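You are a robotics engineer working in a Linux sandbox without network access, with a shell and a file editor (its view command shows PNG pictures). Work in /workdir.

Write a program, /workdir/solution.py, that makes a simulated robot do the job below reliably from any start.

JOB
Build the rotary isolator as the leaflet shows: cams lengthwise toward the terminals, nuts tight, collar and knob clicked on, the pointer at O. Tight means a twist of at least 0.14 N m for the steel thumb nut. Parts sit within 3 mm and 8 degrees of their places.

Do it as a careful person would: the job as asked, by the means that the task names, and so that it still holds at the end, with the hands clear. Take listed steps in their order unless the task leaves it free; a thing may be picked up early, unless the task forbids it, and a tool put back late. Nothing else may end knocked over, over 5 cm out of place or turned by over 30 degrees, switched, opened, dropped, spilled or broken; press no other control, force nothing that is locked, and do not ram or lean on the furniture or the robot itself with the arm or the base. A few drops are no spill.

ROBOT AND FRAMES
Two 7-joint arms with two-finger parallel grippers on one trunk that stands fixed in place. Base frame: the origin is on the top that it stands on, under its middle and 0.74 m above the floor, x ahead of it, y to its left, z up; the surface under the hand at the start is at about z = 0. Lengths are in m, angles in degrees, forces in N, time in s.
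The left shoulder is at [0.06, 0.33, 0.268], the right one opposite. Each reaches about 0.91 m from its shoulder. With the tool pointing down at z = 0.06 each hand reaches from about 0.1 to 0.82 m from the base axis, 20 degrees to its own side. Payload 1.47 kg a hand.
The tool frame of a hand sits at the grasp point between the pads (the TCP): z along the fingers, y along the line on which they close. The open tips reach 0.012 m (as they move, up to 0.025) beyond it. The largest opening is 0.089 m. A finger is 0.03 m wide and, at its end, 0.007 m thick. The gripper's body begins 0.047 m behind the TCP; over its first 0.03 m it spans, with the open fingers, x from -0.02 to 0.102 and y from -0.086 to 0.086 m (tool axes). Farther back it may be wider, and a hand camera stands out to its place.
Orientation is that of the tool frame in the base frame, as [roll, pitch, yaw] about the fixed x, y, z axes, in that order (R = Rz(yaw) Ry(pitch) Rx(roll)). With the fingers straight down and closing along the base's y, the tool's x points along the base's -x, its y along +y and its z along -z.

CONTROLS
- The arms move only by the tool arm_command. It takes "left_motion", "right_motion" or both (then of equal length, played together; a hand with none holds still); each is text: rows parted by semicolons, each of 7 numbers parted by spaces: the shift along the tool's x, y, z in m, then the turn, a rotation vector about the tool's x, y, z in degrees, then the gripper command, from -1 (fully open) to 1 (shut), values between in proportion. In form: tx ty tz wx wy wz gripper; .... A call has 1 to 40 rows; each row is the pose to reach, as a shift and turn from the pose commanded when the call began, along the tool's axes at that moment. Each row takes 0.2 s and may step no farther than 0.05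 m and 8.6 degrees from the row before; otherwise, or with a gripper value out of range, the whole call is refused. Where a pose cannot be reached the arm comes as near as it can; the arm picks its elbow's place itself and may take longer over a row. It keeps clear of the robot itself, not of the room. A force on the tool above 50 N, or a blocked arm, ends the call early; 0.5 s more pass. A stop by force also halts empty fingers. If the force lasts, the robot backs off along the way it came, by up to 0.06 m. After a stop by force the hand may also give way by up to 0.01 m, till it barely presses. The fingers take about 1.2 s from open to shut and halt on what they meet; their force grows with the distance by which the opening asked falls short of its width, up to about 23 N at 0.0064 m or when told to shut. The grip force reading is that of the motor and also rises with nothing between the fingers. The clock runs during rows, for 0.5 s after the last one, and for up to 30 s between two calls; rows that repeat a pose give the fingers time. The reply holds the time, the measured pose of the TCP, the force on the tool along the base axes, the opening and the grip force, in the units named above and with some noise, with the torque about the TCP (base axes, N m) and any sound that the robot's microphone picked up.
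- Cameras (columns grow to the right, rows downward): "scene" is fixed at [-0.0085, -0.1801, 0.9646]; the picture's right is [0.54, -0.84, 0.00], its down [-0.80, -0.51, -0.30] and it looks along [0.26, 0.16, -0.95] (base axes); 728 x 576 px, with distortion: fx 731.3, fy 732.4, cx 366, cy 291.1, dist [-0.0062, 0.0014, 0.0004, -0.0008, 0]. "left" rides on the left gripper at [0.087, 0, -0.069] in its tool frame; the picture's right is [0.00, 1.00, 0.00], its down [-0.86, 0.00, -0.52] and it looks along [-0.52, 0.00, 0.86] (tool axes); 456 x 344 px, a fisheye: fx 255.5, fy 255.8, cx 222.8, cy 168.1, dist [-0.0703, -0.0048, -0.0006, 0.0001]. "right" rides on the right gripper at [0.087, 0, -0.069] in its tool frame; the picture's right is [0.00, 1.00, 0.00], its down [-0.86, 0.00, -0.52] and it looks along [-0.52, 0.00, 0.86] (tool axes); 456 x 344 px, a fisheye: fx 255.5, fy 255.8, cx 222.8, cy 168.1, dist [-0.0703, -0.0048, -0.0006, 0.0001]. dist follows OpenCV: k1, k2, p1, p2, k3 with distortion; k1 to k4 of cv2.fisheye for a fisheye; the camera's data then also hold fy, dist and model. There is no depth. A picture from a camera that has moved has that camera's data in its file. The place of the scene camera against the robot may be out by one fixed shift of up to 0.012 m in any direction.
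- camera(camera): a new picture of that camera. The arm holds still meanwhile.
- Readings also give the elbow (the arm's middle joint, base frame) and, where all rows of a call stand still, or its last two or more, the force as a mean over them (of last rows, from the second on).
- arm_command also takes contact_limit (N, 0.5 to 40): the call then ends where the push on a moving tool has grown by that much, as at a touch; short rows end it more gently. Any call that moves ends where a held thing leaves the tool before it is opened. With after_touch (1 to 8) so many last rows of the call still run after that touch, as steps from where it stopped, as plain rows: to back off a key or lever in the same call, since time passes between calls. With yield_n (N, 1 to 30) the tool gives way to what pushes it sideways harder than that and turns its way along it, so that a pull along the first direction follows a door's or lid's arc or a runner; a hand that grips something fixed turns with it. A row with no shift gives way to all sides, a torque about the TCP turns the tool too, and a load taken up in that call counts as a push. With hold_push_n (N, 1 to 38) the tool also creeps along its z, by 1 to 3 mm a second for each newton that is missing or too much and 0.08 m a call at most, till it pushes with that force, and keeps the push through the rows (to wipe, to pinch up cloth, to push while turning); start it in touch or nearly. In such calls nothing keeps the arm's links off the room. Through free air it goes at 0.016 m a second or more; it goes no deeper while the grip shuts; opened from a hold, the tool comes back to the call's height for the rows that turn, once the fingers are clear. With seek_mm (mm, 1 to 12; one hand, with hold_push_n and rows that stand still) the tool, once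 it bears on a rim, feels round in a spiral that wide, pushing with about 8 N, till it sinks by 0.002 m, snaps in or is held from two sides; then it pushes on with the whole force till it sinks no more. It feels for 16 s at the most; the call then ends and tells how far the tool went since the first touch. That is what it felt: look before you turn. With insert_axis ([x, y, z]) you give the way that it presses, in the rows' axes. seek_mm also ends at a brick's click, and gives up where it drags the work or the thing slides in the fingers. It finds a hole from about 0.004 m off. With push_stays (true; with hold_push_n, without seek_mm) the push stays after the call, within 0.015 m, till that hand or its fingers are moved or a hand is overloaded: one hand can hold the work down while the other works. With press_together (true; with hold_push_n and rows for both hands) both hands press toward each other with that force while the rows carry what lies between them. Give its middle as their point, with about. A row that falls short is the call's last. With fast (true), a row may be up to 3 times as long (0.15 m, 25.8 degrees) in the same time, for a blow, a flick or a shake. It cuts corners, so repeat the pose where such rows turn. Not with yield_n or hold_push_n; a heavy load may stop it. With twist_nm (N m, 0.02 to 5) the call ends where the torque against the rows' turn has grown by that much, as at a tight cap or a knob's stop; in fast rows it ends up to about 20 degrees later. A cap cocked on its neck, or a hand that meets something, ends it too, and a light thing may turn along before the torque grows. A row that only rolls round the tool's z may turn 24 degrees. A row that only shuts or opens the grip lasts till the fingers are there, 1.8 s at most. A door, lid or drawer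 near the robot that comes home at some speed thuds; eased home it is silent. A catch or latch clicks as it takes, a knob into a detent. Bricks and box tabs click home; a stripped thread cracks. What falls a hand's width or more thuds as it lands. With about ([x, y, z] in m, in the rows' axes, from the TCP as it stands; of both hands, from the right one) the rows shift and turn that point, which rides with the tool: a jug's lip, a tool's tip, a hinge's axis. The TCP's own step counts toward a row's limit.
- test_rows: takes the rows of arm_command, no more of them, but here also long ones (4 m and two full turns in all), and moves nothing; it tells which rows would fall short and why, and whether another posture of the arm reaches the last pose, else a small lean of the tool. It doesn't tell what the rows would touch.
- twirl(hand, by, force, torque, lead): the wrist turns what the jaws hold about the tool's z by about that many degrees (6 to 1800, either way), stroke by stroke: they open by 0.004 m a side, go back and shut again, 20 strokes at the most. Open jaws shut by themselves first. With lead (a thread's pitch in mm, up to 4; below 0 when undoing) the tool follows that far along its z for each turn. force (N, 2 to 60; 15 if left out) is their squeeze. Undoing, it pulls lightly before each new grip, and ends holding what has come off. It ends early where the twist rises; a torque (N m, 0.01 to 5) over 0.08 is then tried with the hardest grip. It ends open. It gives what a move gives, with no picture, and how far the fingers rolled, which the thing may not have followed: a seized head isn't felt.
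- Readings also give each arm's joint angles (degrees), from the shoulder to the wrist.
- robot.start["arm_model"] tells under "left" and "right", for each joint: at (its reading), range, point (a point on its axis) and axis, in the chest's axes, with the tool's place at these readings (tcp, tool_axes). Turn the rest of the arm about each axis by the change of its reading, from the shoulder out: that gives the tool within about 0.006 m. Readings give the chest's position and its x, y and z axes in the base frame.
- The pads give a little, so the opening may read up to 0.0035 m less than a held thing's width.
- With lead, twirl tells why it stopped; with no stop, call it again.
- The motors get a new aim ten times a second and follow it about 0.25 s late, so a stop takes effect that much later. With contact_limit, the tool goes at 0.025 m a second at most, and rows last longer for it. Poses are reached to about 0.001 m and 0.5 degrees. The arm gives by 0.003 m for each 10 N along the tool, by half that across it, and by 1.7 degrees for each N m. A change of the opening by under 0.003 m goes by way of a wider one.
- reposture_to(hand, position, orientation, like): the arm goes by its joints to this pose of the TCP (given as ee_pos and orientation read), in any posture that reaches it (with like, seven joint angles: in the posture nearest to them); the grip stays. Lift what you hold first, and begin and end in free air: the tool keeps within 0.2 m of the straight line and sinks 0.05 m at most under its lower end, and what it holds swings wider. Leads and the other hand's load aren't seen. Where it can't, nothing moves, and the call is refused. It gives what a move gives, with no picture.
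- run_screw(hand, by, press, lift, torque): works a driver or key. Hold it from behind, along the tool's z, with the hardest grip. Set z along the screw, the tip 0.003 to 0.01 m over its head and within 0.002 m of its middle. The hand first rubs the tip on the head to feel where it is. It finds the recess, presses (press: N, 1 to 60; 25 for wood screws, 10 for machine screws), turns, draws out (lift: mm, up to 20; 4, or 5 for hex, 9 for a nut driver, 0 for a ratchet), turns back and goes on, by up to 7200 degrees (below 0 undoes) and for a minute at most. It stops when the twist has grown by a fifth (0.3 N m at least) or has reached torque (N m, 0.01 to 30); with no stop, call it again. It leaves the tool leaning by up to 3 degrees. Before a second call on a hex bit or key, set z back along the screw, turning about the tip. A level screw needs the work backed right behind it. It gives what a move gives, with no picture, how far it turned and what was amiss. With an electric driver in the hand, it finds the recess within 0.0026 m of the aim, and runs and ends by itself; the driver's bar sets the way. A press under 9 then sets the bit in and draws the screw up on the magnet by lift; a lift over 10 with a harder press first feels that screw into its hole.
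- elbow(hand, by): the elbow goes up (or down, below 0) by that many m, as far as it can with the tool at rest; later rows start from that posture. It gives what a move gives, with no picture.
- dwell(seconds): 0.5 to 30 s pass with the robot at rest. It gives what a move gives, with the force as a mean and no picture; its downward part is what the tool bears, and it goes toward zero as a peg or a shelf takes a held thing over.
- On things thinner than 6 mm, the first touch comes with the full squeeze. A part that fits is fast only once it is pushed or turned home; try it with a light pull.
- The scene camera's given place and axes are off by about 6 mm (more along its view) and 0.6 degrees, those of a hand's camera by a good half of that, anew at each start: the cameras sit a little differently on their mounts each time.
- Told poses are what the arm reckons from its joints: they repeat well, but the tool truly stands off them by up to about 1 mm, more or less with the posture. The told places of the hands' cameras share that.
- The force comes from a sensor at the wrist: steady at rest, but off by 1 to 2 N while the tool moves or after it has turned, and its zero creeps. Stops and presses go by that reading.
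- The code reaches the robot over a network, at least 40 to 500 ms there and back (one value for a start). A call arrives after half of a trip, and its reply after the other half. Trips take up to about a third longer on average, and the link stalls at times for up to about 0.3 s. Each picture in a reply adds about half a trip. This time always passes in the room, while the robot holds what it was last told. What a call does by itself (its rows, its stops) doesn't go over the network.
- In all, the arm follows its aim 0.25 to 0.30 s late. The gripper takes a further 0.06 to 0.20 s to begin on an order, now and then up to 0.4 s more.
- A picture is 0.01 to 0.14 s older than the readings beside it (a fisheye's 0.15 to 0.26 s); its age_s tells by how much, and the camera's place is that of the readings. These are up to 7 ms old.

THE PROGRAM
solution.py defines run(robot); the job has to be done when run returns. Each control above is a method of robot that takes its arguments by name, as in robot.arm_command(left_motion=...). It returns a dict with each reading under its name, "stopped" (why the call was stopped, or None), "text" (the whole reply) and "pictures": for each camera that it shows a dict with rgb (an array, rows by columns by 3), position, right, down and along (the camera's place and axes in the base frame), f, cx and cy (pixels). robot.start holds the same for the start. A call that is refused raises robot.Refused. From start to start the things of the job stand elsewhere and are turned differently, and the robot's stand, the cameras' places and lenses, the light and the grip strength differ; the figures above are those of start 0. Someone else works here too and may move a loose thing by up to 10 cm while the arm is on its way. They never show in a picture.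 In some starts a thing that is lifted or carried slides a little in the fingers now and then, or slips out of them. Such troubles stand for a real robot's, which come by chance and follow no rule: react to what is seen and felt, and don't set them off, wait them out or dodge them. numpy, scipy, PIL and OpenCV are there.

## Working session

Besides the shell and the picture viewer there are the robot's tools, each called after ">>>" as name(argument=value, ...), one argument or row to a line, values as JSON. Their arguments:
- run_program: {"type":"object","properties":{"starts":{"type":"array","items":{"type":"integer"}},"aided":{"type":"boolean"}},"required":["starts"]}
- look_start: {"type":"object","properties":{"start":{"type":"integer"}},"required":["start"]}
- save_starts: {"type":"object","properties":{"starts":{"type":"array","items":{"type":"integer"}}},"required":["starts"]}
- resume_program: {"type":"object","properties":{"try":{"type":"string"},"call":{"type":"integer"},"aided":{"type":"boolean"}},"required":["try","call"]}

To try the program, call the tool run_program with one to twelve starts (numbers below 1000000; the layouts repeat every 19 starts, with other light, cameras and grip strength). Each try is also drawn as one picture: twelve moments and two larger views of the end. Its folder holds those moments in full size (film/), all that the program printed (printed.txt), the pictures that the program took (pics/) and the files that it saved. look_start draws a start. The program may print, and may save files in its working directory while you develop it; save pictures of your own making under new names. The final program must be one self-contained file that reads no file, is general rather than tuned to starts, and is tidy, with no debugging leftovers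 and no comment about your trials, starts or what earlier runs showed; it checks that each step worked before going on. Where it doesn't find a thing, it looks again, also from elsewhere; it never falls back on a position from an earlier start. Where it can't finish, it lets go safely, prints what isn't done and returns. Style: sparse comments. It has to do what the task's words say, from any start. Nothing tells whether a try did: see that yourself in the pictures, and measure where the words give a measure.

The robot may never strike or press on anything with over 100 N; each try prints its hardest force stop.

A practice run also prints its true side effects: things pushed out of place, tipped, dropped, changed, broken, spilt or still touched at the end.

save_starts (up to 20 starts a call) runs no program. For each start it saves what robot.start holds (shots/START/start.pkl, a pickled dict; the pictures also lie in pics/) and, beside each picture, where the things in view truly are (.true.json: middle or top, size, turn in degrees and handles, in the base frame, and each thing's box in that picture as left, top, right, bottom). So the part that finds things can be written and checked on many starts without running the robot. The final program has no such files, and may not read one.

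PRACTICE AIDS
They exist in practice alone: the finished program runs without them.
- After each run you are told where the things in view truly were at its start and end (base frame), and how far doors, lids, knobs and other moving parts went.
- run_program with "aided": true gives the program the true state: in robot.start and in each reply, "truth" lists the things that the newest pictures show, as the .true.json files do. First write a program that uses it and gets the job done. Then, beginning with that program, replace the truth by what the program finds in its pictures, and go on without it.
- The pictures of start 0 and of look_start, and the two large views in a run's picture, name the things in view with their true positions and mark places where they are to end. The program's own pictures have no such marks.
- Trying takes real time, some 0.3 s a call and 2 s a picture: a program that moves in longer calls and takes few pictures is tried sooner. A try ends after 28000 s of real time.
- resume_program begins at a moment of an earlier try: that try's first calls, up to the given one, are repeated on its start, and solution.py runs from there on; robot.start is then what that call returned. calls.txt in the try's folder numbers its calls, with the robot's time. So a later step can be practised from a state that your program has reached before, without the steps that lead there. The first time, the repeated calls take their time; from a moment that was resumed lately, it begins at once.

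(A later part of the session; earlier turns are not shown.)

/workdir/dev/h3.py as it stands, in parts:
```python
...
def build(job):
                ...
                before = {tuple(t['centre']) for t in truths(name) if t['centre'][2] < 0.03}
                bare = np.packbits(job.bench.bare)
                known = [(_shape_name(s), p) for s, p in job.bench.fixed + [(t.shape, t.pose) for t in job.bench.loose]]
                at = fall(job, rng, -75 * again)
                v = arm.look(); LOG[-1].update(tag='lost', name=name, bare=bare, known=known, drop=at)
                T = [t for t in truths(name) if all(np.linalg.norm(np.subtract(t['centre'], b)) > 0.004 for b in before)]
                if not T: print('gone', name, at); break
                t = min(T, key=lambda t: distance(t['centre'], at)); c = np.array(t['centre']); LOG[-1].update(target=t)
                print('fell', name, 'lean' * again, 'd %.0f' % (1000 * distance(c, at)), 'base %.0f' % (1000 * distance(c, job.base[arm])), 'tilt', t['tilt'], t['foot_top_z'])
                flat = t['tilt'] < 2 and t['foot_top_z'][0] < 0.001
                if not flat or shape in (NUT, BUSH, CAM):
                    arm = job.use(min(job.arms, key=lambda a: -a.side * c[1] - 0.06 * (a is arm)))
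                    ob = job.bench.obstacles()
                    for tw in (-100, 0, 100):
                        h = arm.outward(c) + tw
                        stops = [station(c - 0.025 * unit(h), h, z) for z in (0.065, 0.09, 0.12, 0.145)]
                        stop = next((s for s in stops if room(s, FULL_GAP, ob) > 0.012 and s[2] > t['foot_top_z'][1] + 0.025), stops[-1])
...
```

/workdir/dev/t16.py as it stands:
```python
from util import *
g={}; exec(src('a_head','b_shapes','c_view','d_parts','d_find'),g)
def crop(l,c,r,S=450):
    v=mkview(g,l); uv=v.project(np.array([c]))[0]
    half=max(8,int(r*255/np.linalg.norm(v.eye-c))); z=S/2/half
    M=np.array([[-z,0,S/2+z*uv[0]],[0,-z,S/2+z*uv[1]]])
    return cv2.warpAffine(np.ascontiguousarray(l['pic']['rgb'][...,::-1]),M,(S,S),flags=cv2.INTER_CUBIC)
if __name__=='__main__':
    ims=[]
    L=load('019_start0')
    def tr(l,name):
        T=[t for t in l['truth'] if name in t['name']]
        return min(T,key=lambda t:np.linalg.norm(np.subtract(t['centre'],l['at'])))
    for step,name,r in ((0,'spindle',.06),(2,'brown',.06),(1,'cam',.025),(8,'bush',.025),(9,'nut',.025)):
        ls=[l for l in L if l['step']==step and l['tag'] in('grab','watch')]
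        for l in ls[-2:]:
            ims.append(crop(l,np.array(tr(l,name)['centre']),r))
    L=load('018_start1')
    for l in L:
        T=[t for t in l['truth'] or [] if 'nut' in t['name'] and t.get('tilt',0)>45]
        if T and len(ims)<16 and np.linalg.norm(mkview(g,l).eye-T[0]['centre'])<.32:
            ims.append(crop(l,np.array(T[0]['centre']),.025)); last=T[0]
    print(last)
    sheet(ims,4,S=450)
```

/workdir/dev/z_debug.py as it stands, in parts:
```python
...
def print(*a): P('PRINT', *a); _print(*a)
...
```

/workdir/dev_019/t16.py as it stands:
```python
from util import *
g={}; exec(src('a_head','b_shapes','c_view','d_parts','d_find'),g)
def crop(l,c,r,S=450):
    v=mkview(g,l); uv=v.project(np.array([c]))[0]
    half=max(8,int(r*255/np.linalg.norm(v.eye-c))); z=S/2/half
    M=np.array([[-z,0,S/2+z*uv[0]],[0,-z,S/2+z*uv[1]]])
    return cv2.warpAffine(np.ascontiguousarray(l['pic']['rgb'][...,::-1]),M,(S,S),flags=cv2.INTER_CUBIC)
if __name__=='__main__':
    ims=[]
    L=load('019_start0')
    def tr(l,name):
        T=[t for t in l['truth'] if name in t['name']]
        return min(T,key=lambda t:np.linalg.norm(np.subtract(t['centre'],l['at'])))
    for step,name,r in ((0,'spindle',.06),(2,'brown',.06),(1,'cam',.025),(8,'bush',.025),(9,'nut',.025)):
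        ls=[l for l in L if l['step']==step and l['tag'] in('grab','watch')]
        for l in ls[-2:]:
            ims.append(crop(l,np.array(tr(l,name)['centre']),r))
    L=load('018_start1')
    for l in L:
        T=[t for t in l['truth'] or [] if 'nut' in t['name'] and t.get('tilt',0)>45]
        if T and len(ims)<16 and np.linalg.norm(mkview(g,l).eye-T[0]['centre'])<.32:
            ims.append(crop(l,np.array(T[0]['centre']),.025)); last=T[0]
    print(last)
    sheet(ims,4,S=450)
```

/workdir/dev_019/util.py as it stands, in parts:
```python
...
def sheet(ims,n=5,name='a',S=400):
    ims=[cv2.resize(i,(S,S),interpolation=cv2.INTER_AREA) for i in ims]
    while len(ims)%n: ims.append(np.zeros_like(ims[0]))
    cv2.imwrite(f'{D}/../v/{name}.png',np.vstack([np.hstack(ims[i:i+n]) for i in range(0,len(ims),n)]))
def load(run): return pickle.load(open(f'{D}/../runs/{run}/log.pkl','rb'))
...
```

>>> run_program(
  starts=[17,0,2,4,7,10,14],
  aided=true,
)

```text
start 17: the program ran to its end; ended at 752 s after 462 calls; force stops 0; side effects: none; picture: runs/028_start17/film.png
truly, at the start (base frame, m): square spindle middle [0.415, -0.095, 0.046], turned -90.0 degrees; brown contact wafer middle [0.464, 0.268, 0.007], turned 64.0 degrees; white cam middle [0.205, -0.065, 0.007], turned 42.0 degrees; black contact wafer middle [0.136, 0.21, 0.007], turned -130.0 degrees; white cam middle [0.148, -0.044, 0.007], turned -40.0 degrees; grey contact wafer middle [0.226, 0.043, 0.007], turned 134.0 degrees; white cam middle [0.207, -0.238, 0.007], turned 145.0 degrees; top plate middle [0.356, 0.23, 0.004], turned 59.0 degrees; brass bush middle [0.124, -0.127, 0.008], turned -144.0 degrees; steel thumb nut middle [0.315, -0.139, 0.007], turned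 -2.0 degrees; steel thumb nut middle [0.332, -0.201, 0.007], turned 49.0 degrees; orange collar middle [0.439, -0.179, 0.011], turned -76.0 degrees; red pointer knob middle [0.41, -0.304, 0.016], turned -138.0 degrees; leaflet middle [0.606, -0.051, 0.133], turned -95.0 degrees; detent hub middle [0.325, 0.02, 0.012], turned to 0.0 degrees (shut 0.0, open 90.0); red lead middle [0.342, -0.38, 0.003]
truly, at the end (base frame, m): square spindle middle [0.391, -0.004, 0.004], turned 7.0 degrees; brown contact wafer middle [0.464, 0.268, 0.007], turned 64.0 degrees; white cam middle [0.225, -0.058, 0.007], turned 134.0 degrees; black contact wafer middle [0.136, 0.21, 0.007], turned -130.0 degrees; white cam middle [0.316, 0.019, 0.027], turned -85.0 degrees; grey contact wafer middle [0.186, 0.012, 0.007], turned 49.0 degrees; white cam middle [0.301, -0.129, 0.009], turned -135.0 degrees; top plate middle [0.388, 0.061, 0.009], turned -70.0 degrees; brass bush middle [0.126, -0.083, 0.011], turned -119.0 degrees; steel thumb nut middle [0.48, -0.192, 0.007], turned 56.0 degrees; steel thumb nut middle [0.341, -0.11, 0.011], turned 180.0 degrees; orange collar middle [0.475, -0.081, 0.011], turned -94.0 degrees; red pointer knob middle [0.366, -0.047, 0.017], turned 30.0 degrees; red plug middle [0.223, -0.404, 0.006], turned -90.0 degrees; yellow plug middle [0.223, -0.454, 0.006], turned -90.0 degrees; red plug middle [0.223, -0.356, 0.006], turned -90.0 degrees
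truly, parts that move: detent hub turns from 0 (shut) to 90 (open) degrees: 0 at the start, 0 to 0 on the way, 0 at the end
fell spindle  d 33 base 69 tilt 90 [0.0, 0.008]
fell nut  d 100 base 131 tilt 90 [-0.002, 0.024]
fell bush  d 35 base 217 tilt 0 [0.0, 0.015]
fell bush lean d 20 base 224 tilt 90 [-0.004, 0.026]
fell cam  d 9 base 9 tilt 0 [0.02, 0.034]
fell knob  d 7 base 75 tilt 122 [-0.015, 0.049]
fell collar  d 42 base 196 tilt 0 [0.0, 0.021]
fell collar lean d 80 base 181 tilt 0 [0.0, 0.021]
fell nut  d 263 base 263 tilt 180 [0.0, 0.014]
fell cam  d 149 base 183 tilt 0 [0.0, 0.014]
fell cam lean d 32 base 123 tilt 0 [0.0, 0.014]
fell grey wafer  d 103 base 103 tilt 0 [0.0, 0.014]
fell grey wafer lean d 81 base 139 tilt 0 [0.0, 0.014]
fell cam  d 127 base 127 tilt 0 [0.0, 0.014]
fell cam lean d 14 base 151 tilt 90 [0.0, 0.019]
fell top plate  d 75 base 75 tilt 171 [-0.002, 0.021]
The isolator is built.

start 0: the program ran to its end; ended at 974 s after 631 calls; force stops 0; side effects: none; picture: runs/028_start0/film.png
truly, at the start (base frame, m): square spindle middle [0.415, -0.095, 0.046], turned -90.0 degrees; brown contact wafer middle [0.369, 0.249, 0.007], turned -178.0 degrees; white cam middle [0.191, -0.058, 0.007], turned -138.0 degrees; black contact wafer middle [0.297, 0.155, 0.007], turned 25.0 degrees; white cam middle [0.29, -0.19, 0.007], turned 110.0 degrees; grey contact wafer middle [0.421, 0.067, 0.007], turned -77.0 degrees; white cam middle [0.293, -0.262, 0.007], turned 85.0 degrees; top plate middle [0.089, 0.215, 0.004], turned 91.0 degrees; brass bush middle [0.202, 0.083, 0.008], turned -123.0 degrees; steel thumb nut middle [0.301, -0.089, 0.007], turned -51.0 degrees; steel thumb nut middle [0.242, -0.085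, 0.007], turned 40.0 degrees; orange collar middle [0.389, -0.184, 0.011], turned -107.0 degrees; red pointer knob middle [0.365, -0.298, 0.016], turned -79.0 degrees; leaflet middle [0.58, -0.022, 0.133], turned -92.0 degrees; detent hub middle [0.325, 0.02, 0.012], turned to 0.0 degrees (shut 0.0, open 90.0); red lead middle [0.342, -0.38, 0.003]
truly, at the end (base frame, m): square spindle middle [0.395, -0.023, 0.004], turned -32.0 degrees; brown contact wafer middle [0.368, 0.13, 0.014], turned 125.0 degrees; white cam middle [0.3, -0.099, 0.023], turned -168.0 degrees; black contact wafer middle [0.297, 0.155, 0.007], turned 25.0 degrees; white cam middle [0.285, -0.108, 0.007], turned 119.0 degrees; grey contact wafer middle [0.428, 0.068, 0.007], turned -69.0 degrees; white cam middle [0.336, -0.037, 0.011], turned 74.0 degrees; top plate middle [0.172, -0.06, 0.004], turned 32.0 degrees; brass bush middle [0.202, 0.083, 0.008], turned -123.0 degrees; steel thumb nut middle [0.304, -0.091, 0.007], turned -51.0 degrees; steel thumb nut middle [0.301, -0.066, 0.007], turned 63.0 degrees; orange collar middle [0.458, -0.056, 0.017], turned 180.0 degrees; red pointer knob middle [0.451, -0.239, 0.015], turned 80.0 degrees; red plug middle [0.223, -0.404, 0.006], turned -90.0 degrees; yellow plug middle [0.223, -0.454, 0.006], turned -90.0 degrees; red plug middle [0.223, -0.356, 0.006], turned -90.0 degrees
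truly, parts that move: detent hub turns from 0 (shut) to 90 (open) degrees: 0 at the start, 0 to 0 on the way, 0 at the end
fell spindle  d 74 base 74 tilt 93 [0.0, 0.013]
fell nut  d 16 base 83 tilt 0 [0.0, 0.014]
fell nut lean d 35 base 102 tilt 0 [0.0, 0.014]
trouble bush none
fell cam  d 9 base 128 tilt 0 [0.0, 0.014]
fell cam lean d 64 base 122 tilt 0 [0.0, 0.014]
fell knob  d 90 base 245 tilt 0 [0.0, 0.031]
fell knob lean d 42 base 288 tilt 130 [-0.011, 0.041]
fell collar  d 154 base 153 tilt 14 [0.0, 0.033]
trouble nut the nut could not be picked up
fell cam  d 58 base 58 tilt 0 [0.004, 0.018]
fell brown wafer  d 33 base 118 tilt 9 [0.0, 0.029]
fell cam  d 53 base 133 tilt 0 [0.0, 0.014]
fell cam lean d 42 base 121 tilt 90 [0.014, 0.033]
fell top plate  d 61 base 103 tilt 0 [0.0, 0.008]
fell top plate lean d 74 base 173 tilt 0 [0.0, 0.008]
The isolator is built.

start 2: the program ran to its end; ended at 705 s after 413 calls; force stops 0; side effects: none; picture: runs/028_start2/film.png
truly, at the start (base frame, m): square spindle middle [0.415, 0.005, 0.046], turned -90.0 degrees; brown contact wafer middle [0.434, 0.337, 0.007], turned -3.0 degrees; white cam middle [0.311, -0.057, 0.007], turned -70.0 degrees; black contact wafer middle [0.183, 0.244, 0.007], turned -7.0 degrees; white cam middle [0.242, 0.001, 0.007], turned -73.0 degrees; grey contact wafer middle [0.448, 0.105, 0.007], turned -95.0 degrees; white cam middle [0.207, -0.116, 0.007], turned -143.0 degrees; top plate middle [0.188, 0.127, 0.004], turned 101.0 degrees; brass bush middle [0.099, 0.032, 0.008], turned 171.0 degrees; steel thumb nut middle [0.352, 0.016, 0.007], turned 64.0 degrees; steel thumb nut middle [0.314, -0.186, 0.007], turned -121.0 degrees; orange collar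 middle [0.411, -0.065, 0.011], turned -148.0 degrees; red pointer knob middle [0.389, -0.156, 0.016], turned -53.0 degrees; detent hub middle [0.325, 0.12, 0.012], turned to 0.0 degrees (shut 0.0, open 90.0); leaflet middle [0.61, 0.031, 0.133], turned -91.0 degrees; red lead middle [0.342, -0.28, 0.003]
truly, at the end (base frame, m): square spindle middle [0.231, 0.232, 0.004], turned -4.0 degrees; brown contact wafer middle [0.434, 0.337, 0.007], turned -3.0 degrees; white cam middle [0.325, 0.044, 0.009], turned 147.0 degrees; black contact wafer middle [0.355, 0.307, 0.007], turned -44.0 degrees; white cam middle [0.249, -0.033, 0.009], turned 179.0 degrees; grey contact wafer middle [0.448, 0.105, 0.007], turned -95.0 degrees; white cam middle [0.24, -0.097, 0.007], turned -23.0 degrees; top plate middle [0.187, 0.125, 0.004], turned 98.0 degrees; brass bush middle [0.336, 0.129, 0.028], turned 72.0 degrees; steel thumb nut middle [0.331, 0.127, 0.042], turned 168.0 degrees; steel thumb nut middle [0.297, -0.156, 0.011], turned -149.0 degrees; orange collar middle [0.407, -0.168, 0.011], turned -79.0 degrees; red pointer knob middle [0.449, -0.336, 0.015], turned 70.0 degrees; yellow plug middle [0.223, -0.402, 0.006], turned -90.0 degrees; yellow plug middle [0.223, -0.354, 0.006], turned -90.0 degrees; yellow lead middle [0.342, -0.378, 0.003]
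truly, parts that move: detent hub turns from 0 (shut) to 90 (open) degrees: 0 at the start, 0 to 0 on the way, 0 at the end
fell spindle  d 145 base 145 tilt 90 [0.0, 0.008]
trouble nut the nut slipped out of the fingers
fell bush  d 15 base 14 tilt 0 [0.02, 0.035]
fell cam  d 44 base 171 tilt 90 [0.0, 0.019]
fell knob  d 322 base 473 tilt 130 [-0.011, 0.041]
fell collar  d 46 base 207 tilt 0 [0.0, 0.021]
fell collar lean d 94 base 300 tilt 0 [0.0, 0.021]
fell nut  d 9 base 9 tilt 0 [0.035, 0.049]
fell cam  d 38 base 233 tilt 180 [0.0, 0.014]
fell black wafer  d 20 base 265 tilt 0 [0.0, 0.014]
fell black wafer lean d 89 base 189 tilt 0 [0.0, 0.014]
fell cam  d 10 base 77 tilt 10 [-0.001, 0.019]
trouble top plate the top plate slipped out of the fingers
The isolator is built.

start 4: the program ran to its end; ended at 916 s after 579 calls; force stops 0; side effects: none; picture: runs/028_start4/film.png
truly, at the start (base frame, m): square spindle middle [0.415, -0.145, 0.046], turned -90.0 degrees; brown contact wafer middle [0.341, 0.168, 0.007], turned 68.0 degrees; white cam middle [0.35, -0.175, 0.007], turned -97.0 degrees; black contact wafer middle [0.16, 0.155, 0.007], turned 33.0 degrees; white cam middle [0.185, -0.135, 0.007], turned -107.0 degrees; grey contact wafer middle [0.154, 0.008, 0.007], turned -9.0 degrees; white cam middle [0.126, -0.187, 0.007], turned -112.0 degrees; top plate middle [0.433, -0.027, 0.004], turned 85.0 degrees; brass bush middle [0.156, -0.06, 0.008], turned -93.0 degrees; steel thumb nut middle [0.269, -0.165, 0.007], turned -101.0 degrees; steel thumb nut middle [0.129, -0.239, 0.007], turned 58.0 degrees; orange collar middle [0.361, -0.285, 0.011], turned 178.0 degrees; red pointer knob middle [0.361, -0.361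, 0.016], turned 122.0 degrees; leaflet middle [0.592, -0.057, 0.133], turned -92.0 degrees; detent hub middle [0.325, -0.03, 0.012], turned to 0.0 degrees (shut 0.0, open 90.0); red lead middle [0.342, -0.43, 0.003]
truly, at the end (base frame, m): square spindle middle [0.37, -0.004, 0.008], turned 0.0 degrees; brown contact wafer middle [0.335, 0.17, 0.007], turned 68.0 degrees; white cam middle [0.443, -0.417, 0.007], turned -108.0 degrees; black contact wafer middle [0.16, 0.155, 0.007], turned 33.0 degrees; white cam middle [0.267, -0.056, 0.007], turned -98.0 degrees; grey contact wafer middle [0.154, 0.009, 0.007], turned -9.0 degrees; white cam middle [0.242, -0.071, 0.007], turned -107.0 degrees; top plate middle [0.405, 0.053, 0.004], turned -106.0 degrees; brass bush middle [0.275, -0.026, 0.008], turned -31.0 degrees; steel thumb nut middle [0.155, -0.038, 0.007], turned 151.0 degrees; steel thumb nut middle [0.219, -0.015, 0.011], turned -152.0 degrees; orange collar middle [0.303, -0.202, 0.028], turned 116.0 degrees; red pointer knob middle [0.411, -0.204, 0.016], turned -174.0 degrees; red plug middle [0.223, -0.406, 0.006], turned -90.0 degrees; red plug middle [0.223, -0.454, 0.006], turned -90.0 degrees; red lead middle [0.342, -0.43, 0.003]
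truly, parts that move: detent hub turns from 0 (shut) to 90 (open) degrees: 0 at the start, 0 to 0 on the way, 0 at the end
fell spindle  d 51 base 51 tilt 85 [0.0, 0.016]
fell nut  d 163 base 171 tilt 180 [0.0, 0.014]
fell bush  d 9 base 51 tilt 0 [0.0, 0.015]
trouble bush none
trouble cam the cam slipped out of the fingers
fell knob  d 15 base 172 tilt 37 [-0.001, 0.051]
fell collar  d 78 base 118 tilt 0 [0.0, 0.021]
fell collar lean d 63 base 173 tilt 90 [0.0, 0.056]
fell nut  d 26 base 86 tilt 0 [0.0, 0.014]
fell nut lean d 45 base 107 tilt 90 [-0.004, 0.026]
fell cam  d 68 base 68 tilt 180 [0.0, 0.014]
trouble brown wafer the brown wafer slipped out of the fingers
fell cam  d 51 base 93 tilt 0 [0.0, 0.014]
trouble cam the cam could not be picked up
fell top plate  d 23 base 188 tilt 0 [0.0, 0.008]
fell top plate lean d 82 base 116 tilt 0 [0.0, 0.008]
The isolator is built.

start 7: the program ran to its end; ended at 544 s after 407 calls; force stops 0; side effects: none; picture: runs/028_start7/film.png
truly, at the start (base frame, m): square spindle middle [0.415, -0.045, 0.046], turned -90.0 degrees; brown contact wafer middle [0.495, 0.35, 0.007], turned 141.0 degrees; white cam middle [0.16, 0.025, 0.007], turned -100.0 degrees; black contact wafer middle [0.228, 0.225, 0.007], turned 153.0 degrees; white cam middle [0.182, -0.093, 0.007], turned -6.0 degrees; grey contact wafer middle [0.3, 0.376, 0.007], turned -88.0 degrees; white cam middle [0.121, -0.244, 0.007], turned 100.0 degrees; top plate middle [0.442, 0.078, 0.004], turned 16.0 degrees; brass bush middle [0.224, 0.07, 0.008], turned 100.0 degrees; steel thumb nut middle [0.371, -0.136, 0.007], turned 135.0 degrees; steel thumb nut middle [0.349, -0.243, 0.007], turned 175.0 degrees; orange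 collar middle [0.282, -0.049, 0.011], turned -113.0 degrees; red pointer knob middle [0.423, -0.262, 0.016], turned -37.0 degrees; detent hub middle [0.325, 0.07, 0.012], turned to 0.0 degrees (shut 0.0, open 90.0); red lead middle [0.342, -0.33, 0.003]; red plug middle [0.223, -0.306, 0.006], turned -90.0 degrees
truly, at the end (base frame, m): square spindle middle [0.256, 0.074, 0.004], turned -167.0 degrees; brown contact wafer middle [0.495, 0.35, 0.007], turned 141.0 degrees; white cam middle [0.31, 0.083, 0.027], turned -73.0 degrees; black contact wafer middle [0.228, 0.225, 0.007], turned 153.0 degrees; white cam middle [0.296, -0.081, 0.009], turned -110.0 degrees; grey contact wafer middle [0.422, 0.273, 0.007], turned -129.0 degrees; white cam middle [0.121, -0.244, 0.007], turned 100.0 degrees; top plate middle [0.442, 0.078, 0.004], turned 16.0 degrees; steel thumb nut middle [0.351, -0.036, 0.007], turned 168.0 degrees; steel thumb nut middle [0.331, -0.109, 0.011], turned 92.0 degrees; orange collar middle [0.371, 0.071, 0.022], turned -90.0 degrees; red pointer knob middle [0.427, -0.215, 0.016], turned 4.0 degrees; detent hub middle [0.325, 0.07, 0.012], turned to 0.0 degrees (shut 0.0, open 90.0); yellow plug middle [0.223, -0.404, 0.006], turned -90.0 degrees; yellow plug middle [0.223, -0.452, 0.006], turned -90.0 degrees; yellow lead middle [0.342, -0.428, 0.003]
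truly, parts that move: detent hub turns from 0 (shut) to 90 (open) degrees: 0 at the start, 0 to 0 on the way, 0 at the end
fell spindle  d 69 base 69 tilt 90 [0.0, 0.008]
fell nut  d 54 base 110 tilt 180 [0.0, 0.014]
fell bush  d 59 base 119 tilt 0 [0.0, 0.015]
trouble bush the bush slipped out of the fingers
fell cam  d 6 base 6 tilt 0 [0.02, 0.034]
fell knob  d 32 base 275 tilt 0 [0.0, 0.031]
fell knob lean d 29 base 303 tilt 180 [0.0, 0.031]
fell collar  d 46 base 46 tilt 27 [0.0, 0.044]
fell nut  d 46 base 188 tilt 0 [0.0, 0.014]
fell nut lean d 46 base 180 tilt 90 [-0.002, 0.025]
fell cam  d 27 base 165 tilt 0 [0.0, 0.014]
fell cam lean d 89 base 154 tilt 90 [0.0, 0.019]
fell grey wafer  d 7 base 130 tilt 0 [0.0, 0.014]
trouble grey wafer the left hand was stopped on its way
trouble cam the left hand fell short
trouble top plate the left hand fell short
The isolator is built.
While clearing the hands: the left hand fell short.

start 10: the program ran to its end; ended at 949 s after 627 calls; force stops 0; side effects: none; picture: runs/028_start10/film.png
truly, at the start (base frame, m): square spindle middle [0.415, -0.145, 0.046], turned -90.0 degrees; brown contact wafer middle [0.403, 0.213, 0.007], turned -69.0 degrees; white cam middle [0.241, -0.173, 0.007], turned 25.0 degrees; black contact wafer middle [0.213, 0.092, 0.007], turned -139.0 degrees; white cam middle [0.147, -0.174, 0.007], turned -4.0 degrees; grey contact wafer middle [0.277, 0.226, 0.007], turned 167.0 degrees; white cam middle [0.242, -0.262, 0.007], turned -144.0 degrees; top plate middle [0.187, -0.039, 0.004], turned 59.0 degrees; brass bush middle [0.427, 0.038, 0.008], turned 170.0 degrees; steel thumb nut middle [0.348, -0.172, 0.007], turned 148.0 degrees; steel thumb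 nut middle [0.226, -0.356, 0.007], turned -50.0 degrees; orange collar middle [0.416, -0.219, 0.011], turned 22.0 degrees; red pointer knob middle [0.453, -0.316, 0.016], turned 160.0 degrees; leaflet middle [0.601, -0.023, 0.133], turned -83.0 degrees; red lead middle [0.342, -0.43, 0.003]; detent hub middle [0.325, -0.03, 0.012], turned to 0.0 degrees (shut 0.0, open 90.0)
truly, at the end (base frame, m): square spindle middle [0.32, -0.106, 0.004], turned -88.0 degrees; brown contact wafer middle [0.403, 0.213, 0.007], turned -69.0 degrees; white cam middle [0.355, -0.137, 0.007], turned -104.0 degrees; black contact wafer middle [0.172, 0.04, 0.007], turned -157.0 degrees; grey contact wafer middle [0.277, 0.226, 0.007], turned 167.0 degrees; white cam middle [0.239, -0.261, 0.007], turned -164.0 degrees; top plate middle [0.388, -0.314, 0.004], turned -60.0 degrees; steel thumb nut middle [0.494, -0.042, 0.011], turned 55.0 degrees; steel thumb nut middle [0.323, -0.029, 0.027], turned 57.0 degrees; orange collar middle [0.232, -0.16, 0.011], turned 96.0 degrees; red pointer knob middle [0.505, -0.2, 0.015], turned 23.0 degrees; red plug middle [0.223, -0.406, 0.006], turned -90.0 degrees; red plug middle [0.223, -0.454, 0.006], turned -90.0 degrees; red lead middle [0.342, -0.43, 0.003]; yellow plug middle [0.223, -0.504, 0.006], turned -90.0 degrees; yellow lead middle [0.342, -0.528, 0.003]
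truly, parts that move: detent hub turns from 0 (shut) to 90 (open) degrees: 0 at the start, 0 to 0 on the way, 0 at the end
fell spindle  d 52 base 68 tilt 94 [0.0, 0.015]
fell nut  d 2 base 2 tilt 0 [0.02, 0.034]
fell bush  d 27 base 57 tilt 0 [0.0, 0.015]
fell bush lean d 26 base 84 tilt 67 [-0.003, 0.024]
fell cam  d 38 base 122 tilt 0 [0.0, 0.014]
fell cam lean d 2 base 246 tilt 180 [0.0, 0.014]
fell knob  d 69 base 248 tilt 130 [-0.011, 0.041]
fell collar  d 157 base 160 tilt 180 [0.0, 0.021]
fell nut  d 159 base 170 tilt 90 [-0.003, 0.025]
fell cam  d 280 base 280 tilt 0 [0.0, 0.014]
fell cam lean d 167 base 267 tilt 0 [0.0, 0.014]
fell black wafer  d 33 base 127 tilt 0 [0.0, 0.014]
fell black wafer lean d 74 base 143 tilt 10 [-0.002, 0.028]
fell cam  d 73 base 111 tilt 180 [0.0, 0.014]
fell top plate  d 13 base 168 tilt 0 [0.0, 0.008]
fell top plate lean d 75 base 291 tilt 0 [0.0, 0.008]
The isolator is built.

start 14: the program ran to its end; ended at 888 s after 532 calls; force stops 0; side effects: none; picture: runs/028_start14/film.png
truly, at the start (base frame, m): square spindle middle [0.415, -0.095, 0.046], turned -90.0 degrees; brown contact wafer middle [0.319, 0.221, 0.007], turned 93.0 degrees; white cam middle [0.209, -0.103, 0.007], turned 29.0 degrees; black contact wafer middle [0.156, 0.15, 0.007], turned -56.0 degrees; white cam middle [0.362, -0.103, 0.007], turned 43.0 degrees; grey contact wafer middle [0.199, 0.038, 0.007], turned -174.0 degrees; white cam middle [0.098, -0.116, 0.007], turned 140.0 degrees; top plate middle [0.424, -0.019, 0.004], turned -92.0 degrees; brass bush middle [0.253, 0.151, 0.008], turned 102.0 degrees; steel thumb nut middle [0.269, -0.083, 0.007], turned -27.0 degrees; steel thumb nut middle [0.295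, -0.29, 0.007], turned -47.0 degrees; orange collar middle [0.413, -0.18, 0.011], turned -58.0 degrees; red pointer knob middle [0.422, -0.312, 0.016], turned 164.0 degrees; leaflet middle [0.595, 0.023, 0.133], turned -98.0 degrees; detent hub middle [0.325, 0.02, 0.012], turned to 0.0 degrees (shut 0.0, open 90.0); red lead middle [0.342, -0.38, 0.003]
truly, at the end (base frame, m): square spindle middle [0.402, 0.026, 0.004], turned 165.0 degrees; brown contact wafer middle [0.319, 0.221, 0.007], turned 93.0 degrees; white cam middle [0.148, -0.121, 0.009], turned -80.0 degrees; black contact wafer middle [0.156, 0.15, 0.007], turned -56.0 degrees; white cam middle [0.389, 0.051, 0.009], turned 94.0 degrees; grey contact wafer middle [0.434, 0.069, 0.012], turned -94.0 degrees; white cam middle [0.228, 0.001, 0.013], turned 111.0 degrees; top plate middle [0.398, -0.068, 0.02], turned 12.0 degrees; brass bush middle [0.325, 0.125, 0.01], turned -106.0 degrees; steel thumb nut middle [0.323, 0.014, 0.027], turned -53.0 degrees; steel thumb nut middle [0.327, -0.244, 0.007], turned 113.0 degrees; orange collar middle [0.347, -0.1, 0.027], turned -55.0 degrees; red pointer knob middle [0.327, -0.113, 0.015], turned 12.0 degrees; red plug middle [0.223, -0.404, 0.006], turned -90.0 degrees; yellow plug middle [0.223, -0.454, 0.006], turned -90.0 degrees; red plug middle [0.223, -0.356, 0.006], turned -90.0 degrees
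truly, parts that move: detent hub turns from 0 (shut) to 90 (open) degrees: 0 at the start, 0 to 0 on the way, -0 at the end
fell spindle  d 73 base 73 tilt 90 [0.0, 0.008]
fell nut  d 6 base 6 tilt 0 [0.02, 0.034]
fell bush  d 30 base 91 tilt 0 [0.0, 0.015]
fell bush lean d 48 base 105 tilt 67 [-0.005, 0.026]
fell cam  d 99 base 99 tilt 90 [0.0, 0.027]
fell knob  d 56 base 127 tilt 130 [-0.011, 0.041]
fell collar  d 50 base 114 tilt 104 [-0.003, 0.057]
fell nut  d 30 base 263 tilt 0 [0.0, 0.014]
fell nut lean d 3 base 264 tilt 180 [0.0, 0.014]
fell cam  d 84 base 226 tilt 90 [0.0, 0.019]
fell grey wafer  d 106 base 106 tilt 10 [-0.002, 0.028]
fell cam  d 72 base 71 tilt 90 [0.0, 0.019]
fell top plate  d 115 base 114 tilt 142 [0.0, 0.04]
The isolator is built.
```

```bash
cd /workdir/dev
cat > t19.py <<'E'
from t16 import *
import glob,sys
def cases():
    out=[]
    for r in sorted(glob.glob(D+'/../runs/028*')):
        L=load(r.split('/')[-1]); cur=None
        for l in L:
            if l['tag']=='lost': cur=dict(run=r[-7:],lost=l,name=str(l['name']),views=[]); out.append(cur)
            elif l['tag']=='inspect': cur['views'].append(l); cur['t']=l['target']
    return [c for c in out if c['views']]
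if __name__=='__main__':
    C=cases(); pickle.dump(C,open('cases.pkl','wb')); print(len(C))
    ims=[]
    for i,c in enumerate(C):
        if c['name'] not in sys.argv[1].split(','): continue
        t=c['t']
        if t['tilt']<2 and t['foot_top_z'][0]<.001 and len(ims)>6: continue
        for k in range(3):
            im=crop(c['views'][k],np.array(t['centre']),float(sys.argv[2]),200) if k<len(c['views']) else np.zeros((200,200,3),np.uint8)
            if k==0: cv2.putText(im,'%d t%d'%(i,t['tilt']),(3,16),0,.55,(0,255,255),1)
            ims.append(im)
    sheet(ims[:72],9,S=200)
E
python3 t19.py nut,bush .03
```

```text
74
```

View /workdir/v/a.png

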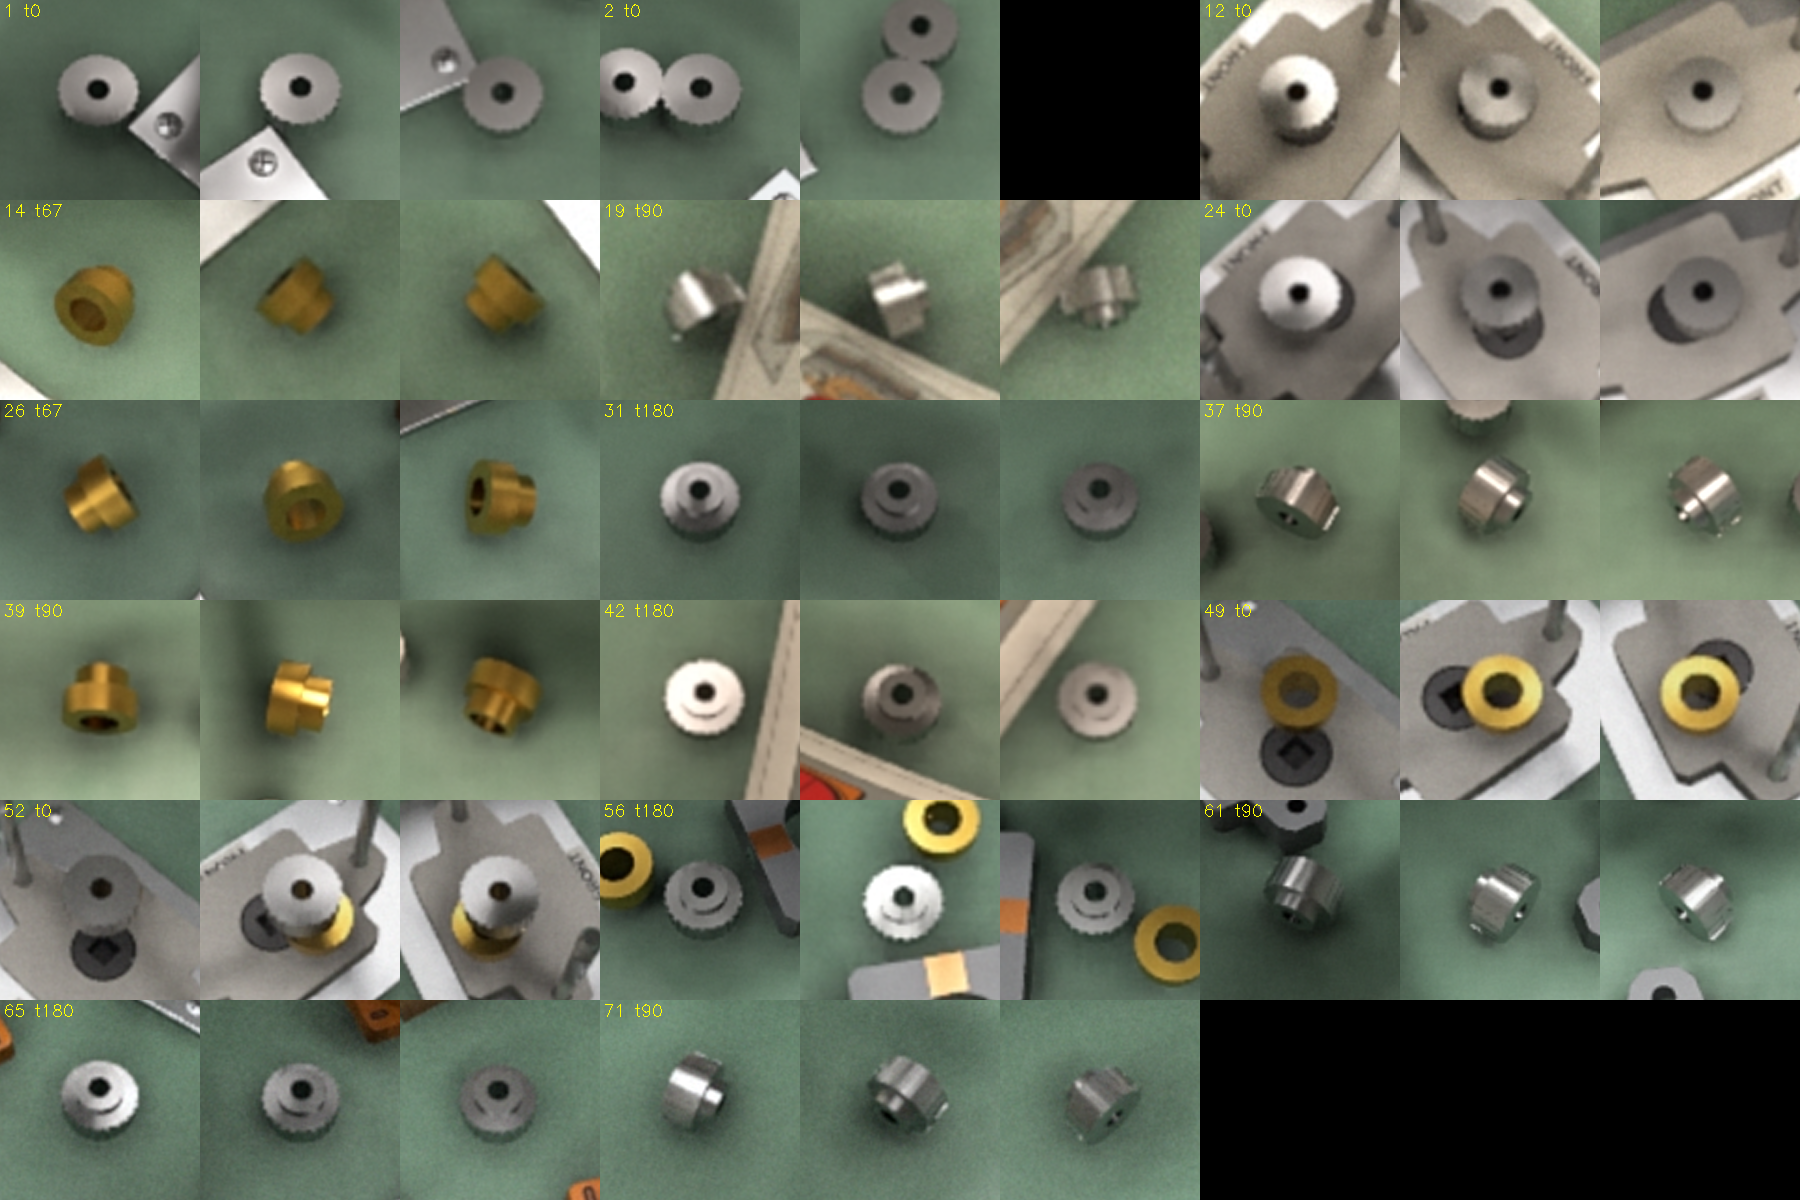

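```bash
cd /workdir/dev; python3 t19.py "spindle,knob,collar,top plate,brown wafer,grey wafer,black wafer" .065
```

```text
74
```

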